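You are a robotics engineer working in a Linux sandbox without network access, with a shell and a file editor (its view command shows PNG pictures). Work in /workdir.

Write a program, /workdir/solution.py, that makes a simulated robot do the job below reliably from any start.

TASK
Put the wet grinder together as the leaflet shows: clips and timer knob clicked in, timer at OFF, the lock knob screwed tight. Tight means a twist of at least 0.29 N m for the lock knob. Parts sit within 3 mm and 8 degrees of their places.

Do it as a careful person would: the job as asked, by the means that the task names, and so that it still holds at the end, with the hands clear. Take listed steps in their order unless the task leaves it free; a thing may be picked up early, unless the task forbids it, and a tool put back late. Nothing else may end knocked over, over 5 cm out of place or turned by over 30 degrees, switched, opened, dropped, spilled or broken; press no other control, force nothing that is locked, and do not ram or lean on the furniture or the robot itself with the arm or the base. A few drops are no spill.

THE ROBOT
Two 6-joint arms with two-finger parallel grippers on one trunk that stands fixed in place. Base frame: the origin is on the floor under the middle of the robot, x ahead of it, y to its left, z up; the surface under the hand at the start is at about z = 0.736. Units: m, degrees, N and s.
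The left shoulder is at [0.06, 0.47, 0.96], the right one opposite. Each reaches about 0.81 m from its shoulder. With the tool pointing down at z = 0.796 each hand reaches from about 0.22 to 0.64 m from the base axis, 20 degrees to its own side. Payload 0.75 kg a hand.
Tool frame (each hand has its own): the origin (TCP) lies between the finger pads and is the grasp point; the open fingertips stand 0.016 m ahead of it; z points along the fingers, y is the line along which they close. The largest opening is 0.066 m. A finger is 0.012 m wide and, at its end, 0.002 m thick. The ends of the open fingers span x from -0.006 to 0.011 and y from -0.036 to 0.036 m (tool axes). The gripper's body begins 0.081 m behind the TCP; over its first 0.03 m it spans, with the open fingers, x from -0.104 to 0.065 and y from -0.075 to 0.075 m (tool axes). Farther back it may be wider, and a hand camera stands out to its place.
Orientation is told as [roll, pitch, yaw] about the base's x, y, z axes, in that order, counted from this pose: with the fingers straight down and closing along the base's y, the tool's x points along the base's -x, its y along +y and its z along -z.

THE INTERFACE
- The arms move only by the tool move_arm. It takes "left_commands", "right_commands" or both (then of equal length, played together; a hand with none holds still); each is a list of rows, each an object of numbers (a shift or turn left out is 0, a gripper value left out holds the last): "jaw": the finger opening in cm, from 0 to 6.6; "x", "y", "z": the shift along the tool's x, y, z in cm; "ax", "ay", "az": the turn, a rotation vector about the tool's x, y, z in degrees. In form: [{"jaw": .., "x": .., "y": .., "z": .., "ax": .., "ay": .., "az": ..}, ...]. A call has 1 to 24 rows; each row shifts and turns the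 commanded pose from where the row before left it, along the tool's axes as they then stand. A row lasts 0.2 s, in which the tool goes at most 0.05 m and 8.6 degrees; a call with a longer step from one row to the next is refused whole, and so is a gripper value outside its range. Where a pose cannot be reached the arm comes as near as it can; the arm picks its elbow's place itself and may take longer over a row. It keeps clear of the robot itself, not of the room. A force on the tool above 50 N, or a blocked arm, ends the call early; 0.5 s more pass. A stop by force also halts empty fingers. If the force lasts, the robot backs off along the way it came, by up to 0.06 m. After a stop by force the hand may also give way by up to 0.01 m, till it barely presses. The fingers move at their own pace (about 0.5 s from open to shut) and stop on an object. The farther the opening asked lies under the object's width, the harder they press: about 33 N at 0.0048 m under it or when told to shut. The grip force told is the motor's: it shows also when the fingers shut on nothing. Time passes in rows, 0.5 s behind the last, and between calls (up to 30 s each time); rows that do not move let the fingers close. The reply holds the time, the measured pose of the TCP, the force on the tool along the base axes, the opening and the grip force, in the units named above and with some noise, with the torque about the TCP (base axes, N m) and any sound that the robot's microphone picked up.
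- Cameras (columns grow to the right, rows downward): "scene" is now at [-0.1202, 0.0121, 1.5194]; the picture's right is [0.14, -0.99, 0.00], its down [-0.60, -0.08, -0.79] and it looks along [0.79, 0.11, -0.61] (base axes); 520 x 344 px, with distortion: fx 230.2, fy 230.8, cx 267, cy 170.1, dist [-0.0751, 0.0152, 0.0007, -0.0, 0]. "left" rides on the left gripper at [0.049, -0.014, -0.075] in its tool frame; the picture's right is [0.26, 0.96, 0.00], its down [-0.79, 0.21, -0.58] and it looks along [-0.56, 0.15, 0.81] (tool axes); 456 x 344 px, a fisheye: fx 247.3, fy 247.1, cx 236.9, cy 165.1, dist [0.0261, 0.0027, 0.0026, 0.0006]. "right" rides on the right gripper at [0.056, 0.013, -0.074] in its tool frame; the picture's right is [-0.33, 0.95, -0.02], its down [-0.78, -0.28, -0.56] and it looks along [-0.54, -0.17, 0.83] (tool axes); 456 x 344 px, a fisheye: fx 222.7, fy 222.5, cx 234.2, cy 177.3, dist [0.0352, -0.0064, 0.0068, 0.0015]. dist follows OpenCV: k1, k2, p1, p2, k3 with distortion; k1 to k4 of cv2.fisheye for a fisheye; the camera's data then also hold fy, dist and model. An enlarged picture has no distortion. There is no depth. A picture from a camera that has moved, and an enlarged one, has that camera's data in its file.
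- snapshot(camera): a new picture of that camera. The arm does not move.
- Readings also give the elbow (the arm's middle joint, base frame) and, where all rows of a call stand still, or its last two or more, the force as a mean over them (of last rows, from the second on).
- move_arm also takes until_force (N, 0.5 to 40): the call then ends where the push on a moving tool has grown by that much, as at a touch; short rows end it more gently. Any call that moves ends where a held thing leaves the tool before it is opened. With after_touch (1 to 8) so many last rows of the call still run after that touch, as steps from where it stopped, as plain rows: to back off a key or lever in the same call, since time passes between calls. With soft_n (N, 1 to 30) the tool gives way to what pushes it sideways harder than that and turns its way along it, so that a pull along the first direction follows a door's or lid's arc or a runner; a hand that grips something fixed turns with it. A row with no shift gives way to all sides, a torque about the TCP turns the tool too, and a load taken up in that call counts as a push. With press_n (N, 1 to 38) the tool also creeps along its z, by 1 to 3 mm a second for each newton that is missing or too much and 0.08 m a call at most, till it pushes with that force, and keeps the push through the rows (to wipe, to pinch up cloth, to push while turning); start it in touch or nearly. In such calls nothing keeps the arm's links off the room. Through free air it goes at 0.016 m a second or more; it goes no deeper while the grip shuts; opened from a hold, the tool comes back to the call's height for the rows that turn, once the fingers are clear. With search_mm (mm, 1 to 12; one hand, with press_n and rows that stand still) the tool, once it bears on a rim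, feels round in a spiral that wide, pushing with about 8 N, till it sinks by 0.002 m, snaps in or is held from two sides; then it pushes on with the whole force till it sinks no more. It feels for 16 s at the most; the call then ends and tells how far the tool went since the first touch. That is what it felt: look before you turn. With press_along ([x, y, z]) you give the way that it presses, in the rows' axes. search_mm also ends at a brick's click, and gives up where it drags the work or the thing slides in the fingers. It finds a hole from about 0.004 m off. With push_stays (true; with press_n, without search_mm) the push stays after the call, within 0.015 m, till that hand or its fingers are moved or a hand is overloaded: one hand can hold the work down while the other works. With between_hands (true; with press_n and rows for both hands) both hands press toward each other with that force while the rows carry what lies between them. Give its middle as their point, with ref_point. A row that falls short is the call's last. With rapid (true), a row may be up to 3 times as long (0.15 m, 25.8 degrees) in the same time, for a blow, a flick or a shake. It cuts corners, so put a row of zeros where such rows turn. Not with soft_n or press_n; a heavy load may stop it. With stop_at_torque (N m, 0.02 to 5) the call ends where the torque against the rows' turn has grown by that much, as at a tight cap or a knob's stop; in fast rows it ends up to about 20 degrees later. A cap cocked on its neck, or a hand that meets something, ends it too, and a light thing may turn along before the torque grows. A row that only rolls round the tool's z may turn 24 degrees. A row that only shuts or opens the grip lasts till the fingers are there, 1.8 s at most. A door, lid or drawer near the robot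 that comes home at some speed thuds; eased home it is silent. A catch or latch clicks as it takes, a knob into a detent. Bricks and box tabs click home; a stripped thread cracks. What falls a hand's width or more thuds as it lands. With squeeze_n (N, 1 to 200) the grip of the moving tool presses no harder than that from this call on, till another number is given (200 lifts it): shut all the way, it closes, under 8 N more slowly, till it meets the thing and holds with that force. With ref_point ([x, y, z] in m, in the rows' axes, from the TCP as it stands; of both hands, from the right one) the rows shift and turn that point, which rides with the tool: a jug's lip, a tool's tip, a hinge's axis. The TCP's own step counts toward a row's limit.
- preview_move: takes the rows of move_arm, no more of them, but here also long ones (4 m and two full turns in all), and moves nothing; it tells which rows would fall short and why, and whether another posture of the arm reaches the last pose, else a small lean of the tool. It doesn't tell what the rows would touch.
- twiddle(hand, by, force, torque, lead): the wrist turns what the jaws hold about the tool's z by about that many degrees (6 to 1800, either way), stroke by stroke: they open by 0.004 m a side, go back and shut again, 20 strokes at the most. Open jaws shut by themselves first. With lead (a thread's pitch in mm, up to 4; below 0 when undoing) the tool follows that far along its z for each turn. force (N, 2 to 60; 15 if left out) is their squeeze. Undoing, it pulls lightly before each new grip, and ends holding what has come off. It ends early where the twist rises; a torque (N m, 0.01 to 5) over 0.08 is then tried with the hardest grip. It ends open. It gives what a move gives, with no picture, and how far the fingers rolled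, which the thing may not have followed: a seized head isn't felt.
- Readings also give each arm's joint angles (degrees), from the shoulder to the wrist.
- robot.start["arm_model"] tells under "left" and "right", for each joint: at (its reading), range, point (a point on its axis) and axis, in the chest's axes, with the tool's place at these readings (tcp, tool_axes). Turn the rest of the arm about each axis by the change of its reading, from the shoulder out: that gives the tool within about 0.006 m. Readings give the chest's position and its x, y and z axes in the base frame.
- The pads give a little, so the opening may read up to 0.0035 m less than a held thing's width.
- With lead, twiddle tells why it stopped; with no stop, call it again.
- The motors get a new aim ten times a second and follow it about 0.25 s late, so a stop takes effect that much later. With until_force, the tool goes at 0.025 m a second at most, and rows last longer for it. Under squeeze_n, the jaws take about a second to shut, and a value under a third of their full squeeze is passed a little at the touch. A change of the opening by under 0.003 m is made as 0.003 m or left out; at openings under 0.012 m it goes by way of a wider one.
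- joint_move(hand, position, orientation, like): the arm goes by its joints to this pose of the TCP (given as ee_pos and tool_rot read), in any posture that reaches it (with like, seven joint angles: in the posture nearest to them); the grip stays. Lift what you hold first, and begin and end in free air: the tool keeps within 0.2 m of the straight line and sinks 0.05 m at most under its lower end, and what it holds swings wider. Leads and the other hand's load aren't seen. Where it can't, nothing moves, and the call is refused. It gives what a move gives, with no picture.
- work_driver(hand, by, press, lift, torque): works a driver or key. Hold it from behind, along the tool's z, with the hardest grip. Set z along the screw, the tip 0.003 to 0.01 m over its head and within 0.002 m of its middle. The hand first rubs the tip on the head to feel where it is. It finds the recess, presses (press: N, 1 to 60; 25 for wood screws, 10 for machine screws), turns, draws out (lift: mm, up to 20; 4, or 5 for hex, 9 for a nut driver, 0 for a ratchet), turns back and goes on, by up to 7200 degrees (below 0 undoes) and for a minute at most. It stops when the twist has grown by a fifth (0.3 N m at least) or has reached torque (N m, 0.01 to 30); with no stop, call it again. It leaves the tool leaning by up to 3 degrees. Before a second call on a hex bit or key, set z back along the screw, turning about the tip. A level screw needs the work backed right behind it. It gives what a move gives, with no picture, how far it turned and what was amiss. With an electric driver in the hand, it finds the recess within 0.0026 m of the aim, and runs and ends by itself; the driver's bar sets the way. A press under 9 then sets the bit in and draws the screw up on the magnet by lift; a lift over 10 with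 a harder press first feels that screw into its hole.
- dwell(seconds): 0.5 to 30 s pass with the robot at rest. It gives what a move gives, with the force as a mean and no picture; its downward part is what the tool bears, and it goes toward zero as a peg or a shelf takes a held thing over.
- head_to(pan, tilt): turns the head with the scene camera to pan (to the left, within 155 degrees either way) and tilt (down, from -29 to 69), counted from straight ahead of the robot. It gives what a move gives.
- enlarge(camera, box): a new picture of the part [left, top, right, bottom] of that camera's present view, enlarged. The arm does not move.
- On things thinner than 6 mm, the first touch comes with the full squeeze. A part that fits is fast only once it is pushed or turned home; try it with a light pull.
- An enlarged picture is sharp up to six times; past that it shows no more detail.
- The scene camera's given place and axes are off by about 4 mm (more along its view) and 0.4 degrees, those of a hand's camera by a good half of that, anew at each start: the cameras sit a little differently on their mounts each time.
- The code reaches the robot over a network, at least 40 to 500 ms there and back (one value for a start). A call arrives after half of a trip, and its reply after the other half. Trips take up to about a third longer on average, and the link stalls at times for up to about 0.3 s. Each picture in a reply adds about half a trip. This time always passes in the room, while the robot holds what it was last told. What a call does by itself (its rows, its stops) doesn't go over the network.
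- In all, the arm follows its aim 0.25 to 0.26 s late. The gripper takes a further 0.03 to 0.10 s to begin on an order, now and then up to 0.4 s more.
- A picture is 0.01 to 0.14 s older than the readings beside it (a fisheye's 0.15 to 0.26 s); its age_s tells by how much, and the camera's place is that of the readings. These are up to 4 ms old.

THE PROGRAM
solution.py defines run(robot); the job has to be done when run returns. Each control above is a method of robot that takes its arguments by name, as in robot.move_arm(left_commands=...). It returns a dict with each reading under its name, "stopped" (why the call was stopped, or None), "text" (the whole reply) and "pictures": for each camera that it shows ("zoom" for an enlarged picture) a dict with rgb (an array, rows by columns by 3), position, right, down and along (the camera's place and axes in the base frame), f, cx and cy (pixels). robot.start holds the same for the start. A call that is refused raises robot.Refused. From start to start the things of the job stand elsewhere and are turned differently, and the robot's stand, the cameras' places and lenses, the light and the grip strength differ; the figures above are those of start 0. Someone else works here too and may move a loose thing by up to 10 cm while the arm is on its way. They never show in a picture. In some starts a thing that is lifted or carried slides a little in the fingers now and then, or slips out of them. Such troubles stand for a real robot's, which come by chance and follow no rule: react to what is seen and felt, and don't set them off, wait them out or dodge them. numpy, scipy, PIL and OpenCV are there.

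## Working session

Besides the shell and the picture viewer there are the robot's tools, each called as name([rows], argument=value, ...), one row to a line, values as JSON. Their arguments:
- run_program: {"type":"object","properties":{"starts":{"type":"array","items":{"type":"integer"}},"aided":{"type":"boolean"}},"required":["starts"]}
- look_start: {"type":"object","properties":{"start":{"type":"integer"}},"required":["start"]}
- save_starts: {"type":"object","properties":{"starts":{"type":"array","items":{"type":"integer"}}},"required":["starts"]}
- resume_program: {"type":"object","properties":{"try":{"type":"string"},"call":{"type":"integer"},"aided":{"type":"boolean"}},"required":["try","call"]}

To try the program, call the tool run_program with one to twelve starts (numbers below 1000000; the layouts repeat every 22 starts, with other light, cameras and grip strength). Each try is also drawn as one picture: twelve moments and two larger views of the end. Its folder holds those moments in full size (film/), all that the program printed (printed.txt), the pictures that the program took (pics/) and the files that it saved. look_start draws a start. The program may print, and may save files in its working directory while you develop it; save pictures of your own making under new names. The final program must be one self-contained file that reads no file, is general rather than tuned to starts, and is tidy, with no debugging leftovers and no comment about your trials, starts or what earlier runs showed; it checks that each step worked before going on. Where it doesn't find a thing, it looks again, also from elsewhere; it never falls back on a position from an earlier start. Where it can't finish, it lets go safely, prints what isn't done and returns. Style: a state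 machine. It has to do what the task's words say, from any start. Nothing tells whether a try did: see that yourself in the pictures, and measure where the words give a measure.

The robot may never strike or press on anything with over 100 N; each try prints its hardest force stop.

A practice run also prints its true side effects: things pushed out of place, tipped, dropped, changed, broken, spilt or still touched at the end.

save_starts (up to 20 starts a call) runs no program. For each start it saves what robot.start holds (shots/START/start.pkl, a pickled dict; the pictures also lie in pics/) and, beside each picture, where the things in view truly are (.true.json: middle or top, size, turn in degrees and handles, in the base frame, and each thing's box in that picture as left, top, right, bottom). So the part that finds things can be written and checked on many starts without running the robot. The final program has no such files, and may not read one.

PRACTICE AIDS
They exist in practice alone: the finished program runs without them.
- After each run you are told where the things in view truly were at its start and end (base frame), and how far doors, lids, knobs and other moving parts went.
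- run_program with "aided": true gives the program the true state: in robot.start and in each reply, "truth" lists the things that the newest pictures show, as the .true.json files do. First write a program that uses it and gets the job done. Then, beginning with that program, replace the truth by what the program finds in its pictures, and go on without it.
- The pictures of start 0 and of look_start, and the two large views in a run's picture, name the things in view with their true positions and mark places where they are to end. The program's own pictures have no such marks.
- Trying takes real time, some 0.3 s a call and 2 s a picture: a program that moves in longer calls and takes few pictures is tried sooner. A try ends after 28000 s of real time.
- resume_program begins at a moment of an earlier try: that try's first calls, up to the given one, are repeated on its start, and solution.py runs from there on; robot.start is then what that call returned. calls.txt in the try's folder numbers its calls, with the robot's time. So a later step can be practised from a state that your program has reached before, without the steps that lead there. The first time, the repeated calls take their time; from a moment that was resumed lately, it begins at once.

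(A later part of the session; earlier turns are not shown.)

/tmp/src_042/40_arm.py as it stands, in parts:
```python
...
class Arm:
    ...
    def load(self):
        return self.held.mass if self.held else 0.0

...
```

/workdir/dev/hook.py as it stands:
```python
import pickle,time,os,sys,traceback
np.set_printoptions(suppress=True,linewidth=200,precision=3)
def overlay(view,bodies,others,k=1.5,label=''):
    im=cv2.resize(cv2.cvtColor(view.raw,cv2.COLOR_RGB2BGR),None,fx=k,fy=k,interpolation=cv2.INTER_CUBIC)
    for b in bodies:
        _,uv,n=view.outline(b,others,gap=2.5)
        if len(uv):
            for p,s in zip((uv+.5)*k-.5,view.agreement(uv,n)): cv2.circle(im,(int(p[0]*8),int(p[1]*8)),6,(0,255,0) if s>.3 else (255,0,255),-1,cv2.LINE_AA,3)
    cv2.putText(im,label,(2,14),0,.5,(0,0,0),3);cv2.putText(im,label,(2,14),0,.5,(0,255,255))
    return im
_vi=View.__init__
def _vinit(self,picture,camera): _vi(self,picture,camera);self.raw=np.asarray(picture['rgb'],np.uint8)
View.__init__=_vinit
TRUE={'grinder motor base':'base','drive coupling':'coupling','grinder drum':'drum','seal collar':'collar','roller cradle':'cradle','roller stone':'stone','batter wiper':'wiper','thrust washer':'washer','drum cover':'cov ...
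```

```bash
cd /workdir && for s in 2 3 11; do echo "#### $s"; grep -n "" runs/042_start$s/log.txt | sed -n '/choose drum/,$p' | cut -d: -f2- | cut -c1-170 | head -48; done; cat tools/f.py
```

```text
#### 2
68 121s == choose drum cpu 27
68 121s plan drum left 2.2 35.0 False 0.0
68 121s == pick drum cpu 28
72 131s   look 1 drum:0.88/551  drum[-2.2, 0.4, -2.5]
74 133s   look 1 drum:0.89/521  drum[-1.8, 0.0, -2.3]
76 136s at grip [-0.012, -0.018, -0.167]
77 137s width 22.3 23.1
78 140s == carry drum cpu 28
83 167s == align drum cpu 29
84 167s   look 2 base:0.80/164  base[-2.8, -2.1, 0.6]
85 167s   look 2 base:-0.16/40 drum:0.88/145  base[-2.9, -2.1, 0.8] drum[-3.6, -2.4, 10.0]
86 167s   look 2 base:0.83/161  base[-3.2, -2.0, 0.8]
86 167s   look 2 base:-0.12/37 drum:0.89/146  base[-3.2, -2.0, 0.8] drum[-3.6, -2.3, 9.8]
86 167s align [-3.1, 1.9, -2.6, 1.8, 0.8, -1.6] [-0.9, 0.9, 1.8, -0.9, -0.0, -2.0]
87 172s == insert drum cpu 29
88 174s insert 0 [-0.5, -0.9, -4.8] [0.7, -3.0, -2.4]
89 178s insert 0 [0.7, -2.1, 10.3] [4.4, -1.3, 7.1]
90 179s insert 1 [0.7, -2.1, 10.3] [-9.0, 7.1, 4.3]
90 179s == release drum cpu 29
93 182s   look 2 base:0.49/92 drum:0.48/381  base[-2.4, -2.8, 0.8] drum[-6.8, -6.8, 8.4]
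93 182s seated drum True [-0.6, -2.8, 7.1, 0.1, -5.0, 1.0]
93 182s == choose drum cpu 30
93 182s plan drum right 1.5 40.1 False 0.0
93 182s == pick drum cpu 30
98 195s   look 7 base:0.48/152 drum:0.56/368 clip:0.35/29 clip:0.12/36 slee:-0.11/25  base[0.7, -2.7, -0.2] drum[-3.8, -6.4, 4.9]
98 195s   look 7 base:0.69/169 drum:0.86/392 clip:0.30/34 clip:0.06/36 slee:-0.11/25  base[0.1, -3.6, -0.5] drum[1.4, -2.4, 1.6]
100 198s   look 5 base:0.58/137 drum:0.88/460 slee:-0.23/24  base[0.4, -3.3, -0.6] drum[0.4, -3.4, 1.3]
102 202s at grip [-0.856, -0.108, 0.241]
103 203s width 21.6 23.0
104 206s TROUBLE the right arm was stopped: stopped in row 7 (right hand): the arm was blocked; the commanded pose is now the measured one
104 206s == recover drum cpu 32
105 206s   look 1 base:0.58/185  base[-1.0, -1.6, -0.6]
105 206s   look 1 base:0.59/184  base[-2.1, -1.3, -0.6]
105 206s   look 1 base:0.59/184  base[-2.1, -1.3, -0.6]
105 206s == carry drum cpu 33
107 210s TROUBLE the right arm was stopped: stopped in row 7 (right hand): the arm was blocked; the commanded pose is now the measured one
107 210s == recover drum cpu 33
108 210s   look 1 base:0.63/179  base[-2.9, -1.9, -0.5]
108 210s   look 1 base:0.64/178  base[-2.5, -1.6, -0.6]
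108 210s   look 1 base:0.64/178  base[-2.5, -1.6, -0.6]
108 210s == carry drum cpu 34
110 214s TROUBLE the right arm was stopped: stopped in row 8 (right hand): the arm was blocked; the commanded pose is now the measured one
110 214s == recover drum cpu 34
111 214s   look 1 base:0.69/171  base[-2.0, -1.6, -0.5]
111 214s   look 1 base:0.69/171  base[-1.8, -1.4, -0.5]
111 214s   look 1 base:0.69/171  base[-1.8, -1.4, -0.5]
111 214s == carry drum cpu 35
113 219s TROUBLE the right arm was stopped: stopped in row 10 (right hand): the arm was blocked; the commanded pose is now the measured one
#### 3
338 515s == choose drum cpu 69
338 515s plan drum left 0.531 17.5 False 0.0
338 515s == pick drum cpu 69
342 525s   look 3 base:0.92/18 drum:0.73/439  base[0.4, 3.1, -1.0] drum[-0.9, 4.1, -0.7]
344 527s   look 3 base:0.88/10 drum:0.69/377  base[0.4, 3.1, -0.9] drum[-1.0, 4.3, -0.6]
346 531s at grip [-0.525, -0.283, 0.448]
347 532s width 22.4 23.4
348 535s == carry drum cpu 70
353 564s == align drum cpu 70
354 564s   look 2 base:0.92/165  base[-1.2, 3.1, -0.9]
355 564s   look 1 drum:0.69/193  drum[3.4, 2.5, -0.7]
355 564s align [-1.5, 0.5, -7.8, 1.9, 1.9, 0.1] [-1.6, 0.1, 0.3, 0.1, -0.1, 0.1]
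356 568s == insert drum cpu 70
357 571s insert 0 [2.8, 0.6, -2.4] [4.6, -4.5, 0.6]
358 575s insert 0 [3.5, 0.1, 0.3] [6.8, -5.9, 2.5]
358 575s == release drum cpu 70
361 578s   look 2 base:0.56/144 drum:0.49/260  base[-0.6, 4.1, -0.8] drum[4.9, 5.3, -1.6]
361 578s seated drum True [4.1, 1.5, -0.7, -0.7, 1.8, -0.0]
361 578s == choose drum cpu 71
361 578s plan drum left 0.239 16.5 False 0.0
361 578s == pick drum cpu 71
363 582s   look 7 base:0.46/99 drum:0.76/416  base[-0.9, 4.7, -1.0] drum[1.3, 3.9, -1.3]
365 584s   look 4 base:0.63/148 drum:0.63/336  base[-0.9, 4.5, -1.0] drum[0.9, 3.6, -1.2]
367 588s at grip [-0.1, 0.7, -1.0]
368 589s width 22.4 23.4
369 592s TROUBLE the left arm was stopped: stopped in row 7 (left hand): the arm was blocked; the commanded pose is now the measured one
369 592s == recover drum cpu 72
370 592s   look 1 base:0.87/152  base[-1.2, 3.2, -0.9]
370 592s == carry drum cpu 72
372 596s TROUBLE the left arm was stopped: stopped in row 9 (left hand): the arm was blocked; the commanded pose is now the measured one
372 596s == recover drum cpu 72
373 596s   look 1 base:0.91/147  base[-1.0, 3.1, -0.9]
373 596s == carry drum cpu 72
375 600s TROUBLE the left arm was stopped: stopped in row 5 (left hand): the force on the tool passed its limit at 50 N (the readings are from after the stop); the comman
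375 600s == recover drum cpu 72
376 600s   look 1 base:0.92/147  base[-2.0, 2.3, -0.8]
376 600s == carry drum cpu 72
378 604s TROUBLE the left arm was stopped: stopped in row 5 (left hand): the force on the tool passed its limit at 50 N (the readings are from after the stop); the comman
378 604s == recover drum cpu 73
379 604s   look 1 base:0.91/147  base[-1.6, 2.2, -0.8]
379 604s == put_back drum cpu 73
381 608s TROUBLE the left arm was stopped: stopped in row 10 (left hand): the arm was blocked; the commanded pose is now the measured one
381 608s == recover drum cpu 73
382 608s   look 1 base:0.92/146  base[-1.5, 2.1, -0.8]
382 608s == put_back drum cpu 73
384 613s TROUBLE the left arm was stopped: stopped in row 10 (left hand): the arm was blocked; the commanded pose is now the measured one
384 613s == recover drum cpu 73
385 613s   look 1 base:0.92/146  base[-1.0, 2.7, -0.7]
#### 11
72 117s == choose drum cpu 28
72 117s plan drum left 1.9 27.9 False 0.0
72 117s == pick drum cpu 29
76 126s   look 2 drum:0.75/400  drum[-2.3, -1.4, -0.2]
78 128s   look 1 drum:0.73/329  drum[-1.6, -1.9, -0.3]
82 134s at grip [-0.146, 0.688, -0.731]
83 135s width 22.6 23.6
84 138s == carry drum cpu 29
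89 163s == align drum cpu 30
90 163s   look 2 base:0.84/190  base[-3.4, -0.5, -0.7]
91 163s   look 1 drum:0.47/314  drum[-0.0, -2.7, 7.8]
91 163s align [0.4, 1.3, -3.2, -3.0, -3.7, 0.2] [-0.2, 0.1, 2.2, 0.9, 7.1, -0.4]
93 168s == insert drum cpu 30
94 170s the left arm was stopped: stopped in row 8 (left hand): the force on the tool pa
94 170s insert 0 [0.8, -0.4, -4.0] [-0.3, 0.4, -8.3]
96 176s insert 0 [2.9, -3.4, 8.9] [6.1, -4.9, 10.4]
97 178s insert 1 [3.0, -3.0, 9.1] [13.0, -12.9, 12.2]
97 178s == release drum cpu 30
100 180s   look 2 base:0.47/131 drum:0.53/235  base[-3.7, -0.4, -0.9] drum[0.6, -2.8, 5.4]
100 180s seated drum True [1.6, -2.8, 6.2, 2.1, 1.6, 0.9]
100 180s == choose drum cpu 31
100 180s plan drum left 0.9 24.9 False 0.0
100 180s == pick drum cpu 31
102 183s   look 5 base:0.45/92 drum:0.63/382  base[-3.4, 0.6, -0.8] drum[0.4, -1.2, 5.0]
104 185s   look 2 base:0.46/137 drum:0.55/305  base[-3.3, 0.4, -0.9] drum[1.4, -2.2, 4.7]
104 185s   look 2 base:0.52/137 drum:0.55/305  base[-3.4, 0.4, -0.8] drum[1.8, -2.4, 3.9]
106 189s at grip [0.1, -0.9, 0.5]
107 190s width 22.1 23.6
108 192s == carry drum cpu 32
109 195s TROUBLE the left arm was stopped: stopped in row 11 (left hand): the arm was blocked; the commanded pose is now the measured one
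109 195s == recover drum cpu 32
110 195s   look 1 base:0.25/156  base[-18.3, 14.4, -0.9]
110 195s   look 1 base:0.89/145  base[-2.9, -0.6, -0.8]
110 195s == carry drum cpu 33
112 199s TROUBLE the left arm was stopped: stopped in row 10 (left hand): the arm was blocked; the commanded pose is now the measured one
112 199s == recover drum cpu 33
113 199s   look 2 base:0.88/147 coup:0.09/18  base[-3.5, -0.7, -0.8]
113 199s == carry drum cpu 33
115 203s TROUBLE the left arm was stopped: stopped in row 9 (left hand): the arm was blocked; the commanded pose is now the measured one
115 203s == recover drum cpu 33
116 203s   look 2 base:0.83/160  base[-3.6, -0.2, -0.8]
116 203s == carry drum cpu 33
118 206s TROUBLE the left arm was stopped: stopped in row 7 (left hand): the arm was blocked; the commanded pose is now the measured one
118 206s == recover drum cpu 33
119 206s   look 2 base:0.81/163  base[-3.1, -0.4, -0.8]
119 206s == put_back drum cpu 33
121 210s TROUBLE the left arm was stopped: stopped in row 9 (left hand): the arm was blocked; the commanded pose is now the measured one
121 210s == recover drum cpu 34
import pickle,sys,glob
d=sorted(glob.glob('/workdir/runs/'+sys.argv[1]+'*'))[-1];a,b=int(sys.argv[2]),int(sys.argv[3])
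for n,k,kw,r in pickle.load(open(d+'/calls.pkl','rb')):
    if a<=n<=b and k not in('snapshot','enlarge'):
        s=kw.get('hand') or ('left' if 'left_commands' in kw else 'right')
        print(n,k[:5],s[0],len(kw.get(s+'_commands',[])),r[s+'_ee_pos'],'F',r[s+'_contact_force'],'M',r[s+'_moment'],'q',[round(x) for i,x in enumerate(r[s+'_joint angles']) if i!=2],r[s+'_gripper_width'],(r['stopped'] or '')[11:70])
```

```bash
cd /workdir && cat src/20_models.py; cat dev/dbg.py | head -120
```

```text
# ---------------------------------------------------------------- the gripper

FINGERTIP = np.array([2.3, 0, 17.1]) * MM
WIDEST = 66 * MM

FINGERS = {s: Shape(loft((17.1, -2.6, 7.2, s * 0.2, s * 1.4), (-35, -21.2, 17.3, s * 5.5, s * 24.7)),
                    loft((-35, -21.2, 17.3, s * 5.5, s * 24.7), (-62, -31, 20, s * 6.5, s * 24.7),
                         (-78, -31, 20, s * 6.5, s * 24.7), drawn=False),
                    Round(6.2, 24.7, 22, at=(12.9, 0, -62.7), axes=rot_x(-s * np.pi / 2), drawn=False))
           for s in (-1, 1)}


def palm_shape(camera):
    """The gripper behind its fingers, with the hand camera that stands out to the given place."""
    x, y, z = camera / MM
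    bracket = loft((-92, -106, -100, -24, 24), (-108, -114, -56, -24, 24), (-140, -114, -30, -24, 24), drawn=False)
    return Shape(bracket, *[box(*sides, drawn=False) for sides in (
        (-40, 24, -76, 76, -108, -81), (-60, 30, -30, 30, -160, -108), (-40, 40, -45, 45, -240, -160),
        (24, x + 12, y - 12, y + 12, z - 24, z + 8))])


DECK = Shape(box(-300, 185, -620, 620, 400, 845, drawn=False))


# ---------------------------------------------------------------- the grinder

BASE_TOP, SHAFT_TIP, BOARD = 81.8, 215.7, 10.0
SHAFT = np.outer(np.arange(SHAFT_TIP - 3, BASE_TOP, -8), UP) * MM
STUB = (-120.2, -63.4, BASE_TOP)
DRUM_FLOOR = 13.0
TOPS = {"base": BASE_TOP, "drum": DRUM_FLOOR, "cover": 9.0}  # the levels on parts at which other things can lie
ACROSS = rot_y(np.pi / 2)


def base_shape():
    return Shape(cushion(-155.3, 112.3, 117.5, 41, [(57.5, 0), (78, 0), (79.9, 0.5), (81.3, 1.9), (BASE_TOP, 3.8)]),
                 cushion(-157.7, 114.7, 120, 43.5, [(0, 0), (55, 0)], drawn=False),
                 Round(BASE_TOP, 200, 5.6), Round(200, 202.6, 5.6, 3.5), Round(202.6, SHAFT_TIP - 1.2, 3.5),
                 Round(SHAFT_TIP - 1.2, SHAFT_TIP, 3.5, 2.5),
                 Round(0, 0.5, 7.3, at=STUB), Round(0.5, 8.3, 2.7, at=STUB), Round(8.3, 9.3, 2.7, 1.7, at=STUB))


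def drum_shape():
    return Shape(Round(0, DRUM_FLOOR, 93.7, bore=6.8), Round(DRUM_FLOOR, 86, 93.7, bore=90.9), 
                 Round(86, 88, 95.7, bore=90.9), Round(DRUM_FLOOR, 47.5, 11.9, bore=6.8))


def cradle_shape():
    solids = [box(-14.5, 14.5, -14.5, 14.5, 38, 43.5), Round(43.5, 63, 12.6, bore=6.2)]
    for s in (-1, 1):
        y = s * 45.2
        solids += [box(-76, 76, s * 30.2, s * 35.2, 0, 6.9), box(-11.6, 11.6, s * 35.2, s * 55.8, 0, 6.9),
                   loft((6.9, -5.8, 5.8, y - 3.9, y + 3.9), (30.6, -5.8, 5.8, y - 3.9, y + 3.9),
                        (32.3, -5.1, 5.1, y - 3.1, y + 3.1))]
        for x0, x1, top in ((s * 70.3, s * 76, 37.8), (s * 14.5, s * 20.2, 43.5)):
            prong = [(5.4, 6.9), (5.4, top - 4), (6.6, top), (13.5, top), (18.9, 6.9)]
            solids += [box(x0, x1, -30.2, 30.2, 0, 6.9), box(x0, x1, -5.4, 5.4, 6.9, 12.8)]
            solids += [Block([(x, t * y, z) for x in (x0, x1) for y, z in prong]) for t in (-1, 1)]
    return Shape(*solids)


def stone_shape():
    return Shape(Round(-19.8, 19.8, 27.9, axes=ACROSS), Round(-22.1, -19.8, 25.6, 27.9, axes=ACROSS),
                 Round(19.8, 22.1, 27.9, 25.6, axes=ACROSS), Round(-30, 30, 4.8, axes=ACROSS))


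def clip_shape():
    return Shape(box(-4.6, 4.6, -12.4, 12.4, 11.6, 22.8),
                 loft((0, -2.4, 2.4, -4.1, 4.1), (1.5, -2.4, 2.4, -5, 5), (11.6, -2.4, 2.4, -5, 5)))


def wiper_shape():
    return Shape(box(-8.1, -4.1, -10, 10, 0, 42.1), box(4.1, 8.1, -10, 10, 0, 42.1),
                 box(-4.1, 4.1, -10, -6.1, 0, 42.1), box(-4.1, 4.1, 6.1, 10, 0, 42.1),
                 box(8.1, 42, -1.7, 1.7, 0, 33.9), box(8.1, 24, -7.5, 7.5, 0, 2.5))


def lock_shape():
    return Shape(Round(0, 14.7, 10.7), Round(14.7, 26.2, 19.6), Round(26.2, 28, 19.6, 13.8))


def cover_shape():
    return Shape(Round(0, 6.5, 89, bore=86, drawn=False), Round(6.5, 9, 96.2, bore=23.4), Round(9, 25, 26.5, bore=23.4))


def timer_shape():
    return Shape(Round(0, 10.4, 16.8), box(-15.4, 15.4, -5.3, 5.3, 10.4, 24.2), box(2.7, 13.5, -1.3, 1.3, 24.2, 24.4))


def ring_shape(radius, height):
    return Shape(Round(0, height, radius, bore=6.5))


class Hold:
    """The pose of a hand on a part: the fingers close on a point and lean about the line along which they close."""

    def __init__(self, point, width, lean, across=0, depth=5.5, cost=0.0):
        R = rot_z(across * DEG) @ rot_y(np.pi - lean * DEG)
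        beyond = max(3.0, depth - 4 * abs(np.sin(lean * DEG))) * MM
        self.point, self.width = np.array(point) * MM, width * MM
        self.T = pose(self.point + R @ (beyond * UP - FINGERTIP), R)
        self.cost = cost + (lean / 40) ** 2


def holds(point, width, lean, step=5, **how):
    return [Hold(point, width, a, **how) for a in np.arange(-lean, lean + 1, step)]


def clip_holds():
    """Holds on the ends of a clip's head; the slanting ones stay clear of what the clip may lie on."""
    slanting = [(a, np.cos(a * DEG), np.sin(a * DEG)) for a in (*range(8, 33, 4), *range(50, 131, 10))]
    return holds((0, 0, 19.5), 24.9, 16, 4, depth=4.5) + [
        Hold((s * (min(3.6 - 4.9 * abs(cos), 2.6) - 3 * sin), 0, 17.2 + 3.8 * cos), 24.9, s * a, depth=3,
             cost=20 * (a > 32))
        for a, cos, sin in slanting for s in (-1, 1)]


CLIP_PRESSES = [Hold((np.clip(a, -3, 3), 0, 27.6), 0, a, depth=3, cost=(a / 4) ** 2) for a in range(-8, 9, 2)]
KNOB_PRESSES = [Hold((0, 0, 31), 0, a, across, depth=3) for a in range(-40, 41, 10) for across in range(0, 360, 30)]


def turns(count, about_axis=rot_z):
    return [pose(R=about_axis(2 * np.pi * k / count)) for k in range(count)]


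def place(x, y, z, yaw=0):
    return pose(np.array([x, y, z]) * MM, rot_z(yaw * DEG))


class Kind:
    """What is known of a kind of part before it is seen.

    alike: turns that leave it unchanged; rests: its other ways of lying; on, seats: where it belongs;
    entry: the height (mm) over its seat at which it first meets what takes it;
    slack: the height (mm) from which it slides home by itself; mass: in kg.
    """

    def __init__(self, name, shape, colour, alike, grips=(), on=None, seats=(), entry=0.0, rests=(), slack=0.0, mass=0.02):
        self.name, self.shape, self.colour, self.alike = name, shape, colour, np.array(alike)
        self.holds, self.on, self.seats, self.entry, self.mass = list(grips), on, seats, entry * MM, mass
        self.rests, self.slack = [np.eye(3)] + list(rests), slack * MM

    def period(self, rest):
        """The turn about the vertical, in degrees, after which it lies as before."""
        return next(a for a in (10, 180, 360) if np.isclose(rest @ self.alike[:, :3, :3], rot_z(a * DEG) @ rest).all((1, 2)).any())


def ring(name, colour, radius, height, level, grip, rests=()):
    return Kind(name, ring_shape(radius, height), colour, turns(36) + [about(height / 2 * MM * UP, rot_x(np.pi)) @ T for T in turns(36)],
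                holds((0, 0, grip), 2 * radius, 60 if not rests else 90), "base", [place(0, 0, level)],
                SHAFT_TIP - level, rests)


def catalogue():
    """The kinds of parts in the order of the leaflet."""
    sideways = [rot_x(np.pi / 2), rot_x(-np.pi / 2)]
    return [
        Kind("base", base_shape(), "white", turns(1), 
             [h for a in range(0, 360, 15) for h in holds((0, 0, BASE_TOP + 18), 11.2, 70, across=a, depth=14)], mass=2.5),
        ring("coupling", "dark", 25.6, 11.5, BASE_TOP, 8.0),
        Kind("drum", drum_shape(), "grey", turns(36), holds((0, 0, 41), 23.8, 40, 2.5, depth=10), "base",
             [place(0, 0, 93.3)], SHAFT_TIP - 93.3, mass=1.4),
        ring("collar", "blue", 11.5, 9.5, 141, 7.5),
        Kind("cradle", cradle_shape(), "white", turns(2),
             [h for a in range(0, 180, 10) for h in holds((0, 0, 55), 25.2, 50, across=a, depth=7)], "base",
             [place(0, 0, 114.1, 90)], SHAFT_TIP - 150.5, mass=0.1),
        Kind("stone", stone_shape(), "grey", [a @ b for a in turns(2) for b in turns(90, rot_x)],
             holds((0, 0, 0), 55.8, 27, 3, depth=7), "cradle", [place(44.2, 0, 20), place(-44.2, 0, 20, 180)], 29,
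             slack=10, mass=0.42),
        Kind("clip", clip_shape(), "yellow", turns(2), clip_holds(), "cradle",
             [place(73, 0, 26.4), place(-73, 0, 26.4, 180)], 12, [ACROSS, rot_x(np.pi)]),
        Kind("wiper", wiper_shape(), "green", turns(1),
             [h for a in (0, 180) for h in holds((0, 0, 34), 20, 50, across=a, depth=9)], "cradle",
             [place(0, 45.2, 6.9, 90), place(0, -45.2, 6.9, -90)], 26, sideways + [rot_y(-np.pi / 2)], 10),
        ring("sleeve", "grey", 10.5, 19.2, 177.3, 12, [ACROSS]),
        ring("washer", "yellow", 16.2, 8.6, 196.5, 7.2),
        Kind("lock knob", lock_shape(), "dark", turns(36), holds((0, 0, 20), 39.2, 45, depth=7), "base",
             [place(0, 0, 205.1)], SHAFT_TIP - 205.1),
        Kind("cover", cover_shape(), "white", turns(36), holds((0, 0, 18.5), 53, 50, depth=7), "base",
             [place(0, 0, 175)], 48, mass=0.1),
        Kind("timer knob", timer_shape(), "red", turns(1),
             [h for a in (0, 180) for h in holds((0, 0, 19), 10.6, 60, across=a)]
             + [h for a in (90, 270) for h in holds((0, 0, 19), 31, 60, across=a, cost=0.5)], "base",
             [place(STUB[0], STUB[1], BASE_TOP + 2.4)], 7),
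    ]
class Proxy:
    def __init__(s,robot): s.r=robot;s.n=0;s.t=0;s.truth=None;s.log=[]
    def __getstate__(s): return dict(n=s.n,t=s.t,truth=None,log=[])
    def __setstate__(s,d): s.__dict__.update(d)
    def __getattr__(s,k):
        a=getattr(s.__dict__['r'],k)
        if k in('start','Refused'): return a
        def f(**kw):
            s.n+=1;r=a(**kw);s.t=r.get('time_s',s.t)
            if r.get('pictures'): s.truth=r.get('truth')
            s.log.append((s.n,k,kw,{x:y for x,y in r.items() if x!='pictures'}))
            x=[l for l in r['text'].splitlines() if any(w in l.lower() for w in('sound','heard','click','thud','crack'))]
            if x: note('SOUND',x)
            return r
        return f
PX=None;LOGF=None;NP=[0];JOB=None
def note(*w):
    print('%d %.0fs'%(PX.n,PX.t),*[np.round(x,1 if np.abs(x).max()>.9 else 3).tolist() if isinstance(x,(np.ndarray,float)) else x for x in w],file=LOGF,flush=True)
_ob=Belief.observe
def _observe(self,view,bodies,others,*a,**k):
    m=_ob(self,view,bodies,others,*a,**k);p=JOB.todo[0] if JOB.todo else None
    cv2.imwrite('v%03d.jpg'%PX.n,overlay(view,list(m)+(JOB.arm.fingers if JOB.arm else []),others,label=' '*22+'%s %s'%(JOB.now,p and p.name)))
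    pickle.dump(dict(lens={k:v for k,v in vars(view).items() if k in('focus','centre','lens','dist')},cam=view.camera.world,scale=self.scale,truth=PX.truth,state=JOB.now,side=JOB.arm and JOB.arm.side,hand=JOB.arm and JOB.arm.hand.world,width=JOB.arm and JOB.arm.width,
        bodies=[(JOB.scene.parts.index(b),b.name,b.world,getattr(b.parent,'name','grip'),m[b].score if b in m else None) for b in bodies]),open('w%03d.pkl'%PX.n,'wb'))
    s=' '.join('%s:%.2f/%d'%(b.name[:4],x.score,x.count) for b,x in m.items() if b in(p,JOB.scene.base,JOB.scene.cradle) or x.score<.4)
    e=''
    for b in m:
        T=[b.middle-t['centre'] for t in PX.truth or [] if TRUE.get(t['name'])==b.name]
        if T and b in(p,JOB.scene.base): e+=' %s%s'%(b.name[:4],(min(T,key=np.linalg.norm)*1000).round(1).tolist())
    note('  look',len(m),s,e);return m
Belief.observe=_observe
class Done(Exception): pass
def tr(name,near):
    return min([t for t in PX.truth if TRUE.get(t['name'])==name],key=lambda t:np.linalg.norm(near-t['centre']))
def save(self,name):
    class Pk(pickle.Pickler):
        def persistent_id(s,o):
            if isinstance(o,type) and globals().get(o.__name__) is o and o.__module__==Job.__module__: return o.__name__
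            return SHAPES.get(id(o))
    with open('ck_%03d_%s_%s.pkl'%(PX.n,self.now,name.split()[0]),'wb') as f: Pk(f).dump(self)
def _step(self,state):
    self.now=state.__name__;name=self.todo[0].name if self.todo else '-'
    note('==',self.now,name,'cpu %.0f'%time.process_time())
    save(self,name)
    if STOP(self.now,name): raise Done
    try: return state()
    except Trouble as t: note('TROUBLE',t);raise
Job.step=_step
View.__getstate__=lambda s:{k:v for k,v in vars(s).items() if k not in('rgb','tone','fields','raw')}
KINDS=catalogue();catalogue=lambda:KINDS
SHAPES={**{id(k):('kind',i) for i,k in enumerate(KINDS)},**{id(k.shape):('shape',i) for i,k in enumerate(KINDS)},**{id(v):('finger',i) for i,v in FINGERS.items()}}
STOP=lambda state,part:False
RESUME=None;AFTER=None
def unpickle(path):
    class Up(pickle.Unpickler):
        def persistent_load(s,i): return globals()[i] if isinstance(i,str) else FINGERS[i[1]] if i[0]=='finger' else KINDS[i[1]] if i[0]=='kind' else KINDS[i[1]].shape
    J=Up(open(path,'rb')).load();J.planner.fouling={}
    if not hasattr(J,'drag'):
        J.stage=J.choose;J.drag=12.;J.rounds=J.presses=0;J.bearing=J.upright;J.scene.sides={a:J.scene.table.at+(.57,a.sign*.29,0) for a in J.arms}
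        for p in J.scene.parts: p.done=p not in J.todo;p.fast=False
        for a in J.arms: a.snapped=False;J.scene.eyes[a].palette=Palette()
    return J
def run(robot):
    global PX,LOGF,JOB
    LOGF=open('log.txt','w')
    try:
        if RESUME and robot.start.get('time_s',1)>0:
            JOB=unpickle(RESUME);PX=JOB.robot;PX.r=robot
            AFTER(JOB) if AFTER else JOB.run(getattr(JOB,JOB.now))
        else:
            pickle.dump(robot.start,open('start.pkl','wb'));PX=Proxy(robot);JOB=Job(PX);JOB.run()
    except Done: pass
    except Exception: print(traceback.format_exc()[-900:])
    save(JOB,'END');pickle.dump(PX.log,open('calls.pkl','wb'));print('left:',[p.name for p in JOB.todo][:1])
```

```bash
cd /workdir && cat tools/mont.py dev/off.py dev/replay.py; python tools/mont.py /tmp/m.png 3 1 runs/042_start2/v08[456].jpg runs/042_start2/v093.jpg runs/042_start11/v09[01].jpg runs/042_start11/v100.jpg runs/042_start3/v35[45].jpg runs/042_start3/v361.jpg; cat > tools/tr.py <<'E'
import pickle,sys,glob,numpy as np
d=sorted(glob.glob('/workdir/runs/'+sys.argv[1]))[-1];a,b=int(sys.argv[2]),int(sys.argv[3]);names=sys.argv[4:]
for n,k,kw,r in pickle.load(open(d+'/calls.pkl','rb')):
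    if a<=n<=b and k in('snapshot','enlarge'):
        print(n,kw.get('camera'),[(t['name'].split()[-1],(np.array(t['centre'])*1000).round(1).tolist(),t.get('turn',t.get('yaw'))) for t in r.get('truth') or [] if any(x in t['name'] for x in names)])
E
python - <<'E'
import pickle
for n,k,kw,r in pickle.load(open('/workdir/runs/042_start2/calls.pkl','rb')):
    if n==85: print(r['truth'][:3])
E
```

```text
import sys
from PIL import Image, ImageDraw
# usage: mont.py out cols scale files...
out,cols,scale=sys.argv[1],int(sys.argv[2]),float(sys.argv[3])
fs=sys.argv[4:]
ims=[Image.open(f).convert('RGB') for f in fs]
ims=[i.resize((int(i.width*scale),int(i.height*scale)),Image.BICUBIC) for i in ims]
w=max(i.width for i in ims);h=max(i.height for i in ims)
W=Image.new('RGB',(w*cols,h*((len(ims)+cols-1)//cols)))
for k,i in enumerate(ims):
    d=ImageDraw.Draw(i); t='/'.join(fs[k].split('/')[-3:]).replace('/pics','').replace('.png','')
    d.rectangle([0,0,6*len(t)+2,11],fill=(0,0,0)); d.text((1,0),t,fill=(255,255,0))
    W.paste(i,(w*(k%cols),h*(k//cols)))
W.save(out)
import glob
for f in sorted(glob.glob('/workdir/src/*.py'))+['/workdir/dev/hook.py','/workdir/dev/dbg.py']: exec(compile(open(f).read(),f,'exec'))
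def note(*w): print(*w)
def ck(run,n): return unpickle(sorted(glob.glob('/workdir/runs/%s/ck_%s*'%(run,n)))[-1])
import json
from PIL import Image
def fview(f,camera):
    d=json.load(open(f[:-3]+'json'));d['rgb']=np.array(Image.open(f).convert('RGB'));return View(d,camera)
# replays a run's recorded replies offline: J=replay('038_start7') or replay(run,'ckname')
exec(open('/workdir/dev/off.py').read())
import json
class Fake:
    class Refused(Exception): pass
    def __init__(s,run,after=0):
        d='/workdir/runs/'+run;L=pickle.load(open(d+'/calls.pkl','rb'))
        s.start=pickle.load(open(d+'/start.pkl' if os.path.exists(d+'/start.pkl') else '/workdir/shots/%s/start.pkl'%run.split('start')[1],'rb'))
        P=[f for f in sorted(glob.glob(d+'/pics/*.png'),key=lambda f:int(f.split('/')[-1].split('_')[0])) if '/000_' not in f]
        N=[n for n,k,_,_ in L if k in('snapshot','enlarge')];s.P=dict(zip(N,P[-len(N):]));s.L=[l for l in L if l[0]>after]
    def pic(s,n):
        f=s.P[n];p=json.load(open(f[:-3]+'json'));p=p.get('camera',p) if isinstance(p.get('camera'),dict) else p;p['rgb']=cv2.imread(f)[...,::-1].copy();return p
    def __getattr__(s,k):
        def f(**kw):
            n,kk,_,r=s.L.pop(0);assert k==kk,(n,k,kk);s.n=n
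            if n in s.P: r['pictures']={'zoom' if k=='enlarge' else kw['camera']:s.pic(n)}
            return r
        return f
Belief.observe=_ob;Job.step=lambda self,state:state()
def replay(run,name=None):
    if name is None: return Job(Fake(run))
    J=ck(run,name);J.robot.r=Fake(run,J.robot.n);return J
[{'name': 'grinder motor base', 'centre': [0.421, -0.002, 0.843], 'size': [0.233, 0.264, 0.209], 'yaw': -78.0, 'tilt': 0, 'foot_top_z': [0.738, 0.948]}, {'name': 'drive coupling', 'centre': [0.44, 0.002, 0.823], 'size': [0.05, 0.048, 0.011], 'yaw': -64.0, 'tilt': 0, 'foot_top_z': [0.817, 0.829]}, {'name': 'grinder drum', 'centre': [0.445, 0.001, 0.991], 'size': [0.183, 0.183, 0.086], 'yaw': -156.0, 'tilt': 3, 'foot_top_z': [0.941, 1.041]}]
```

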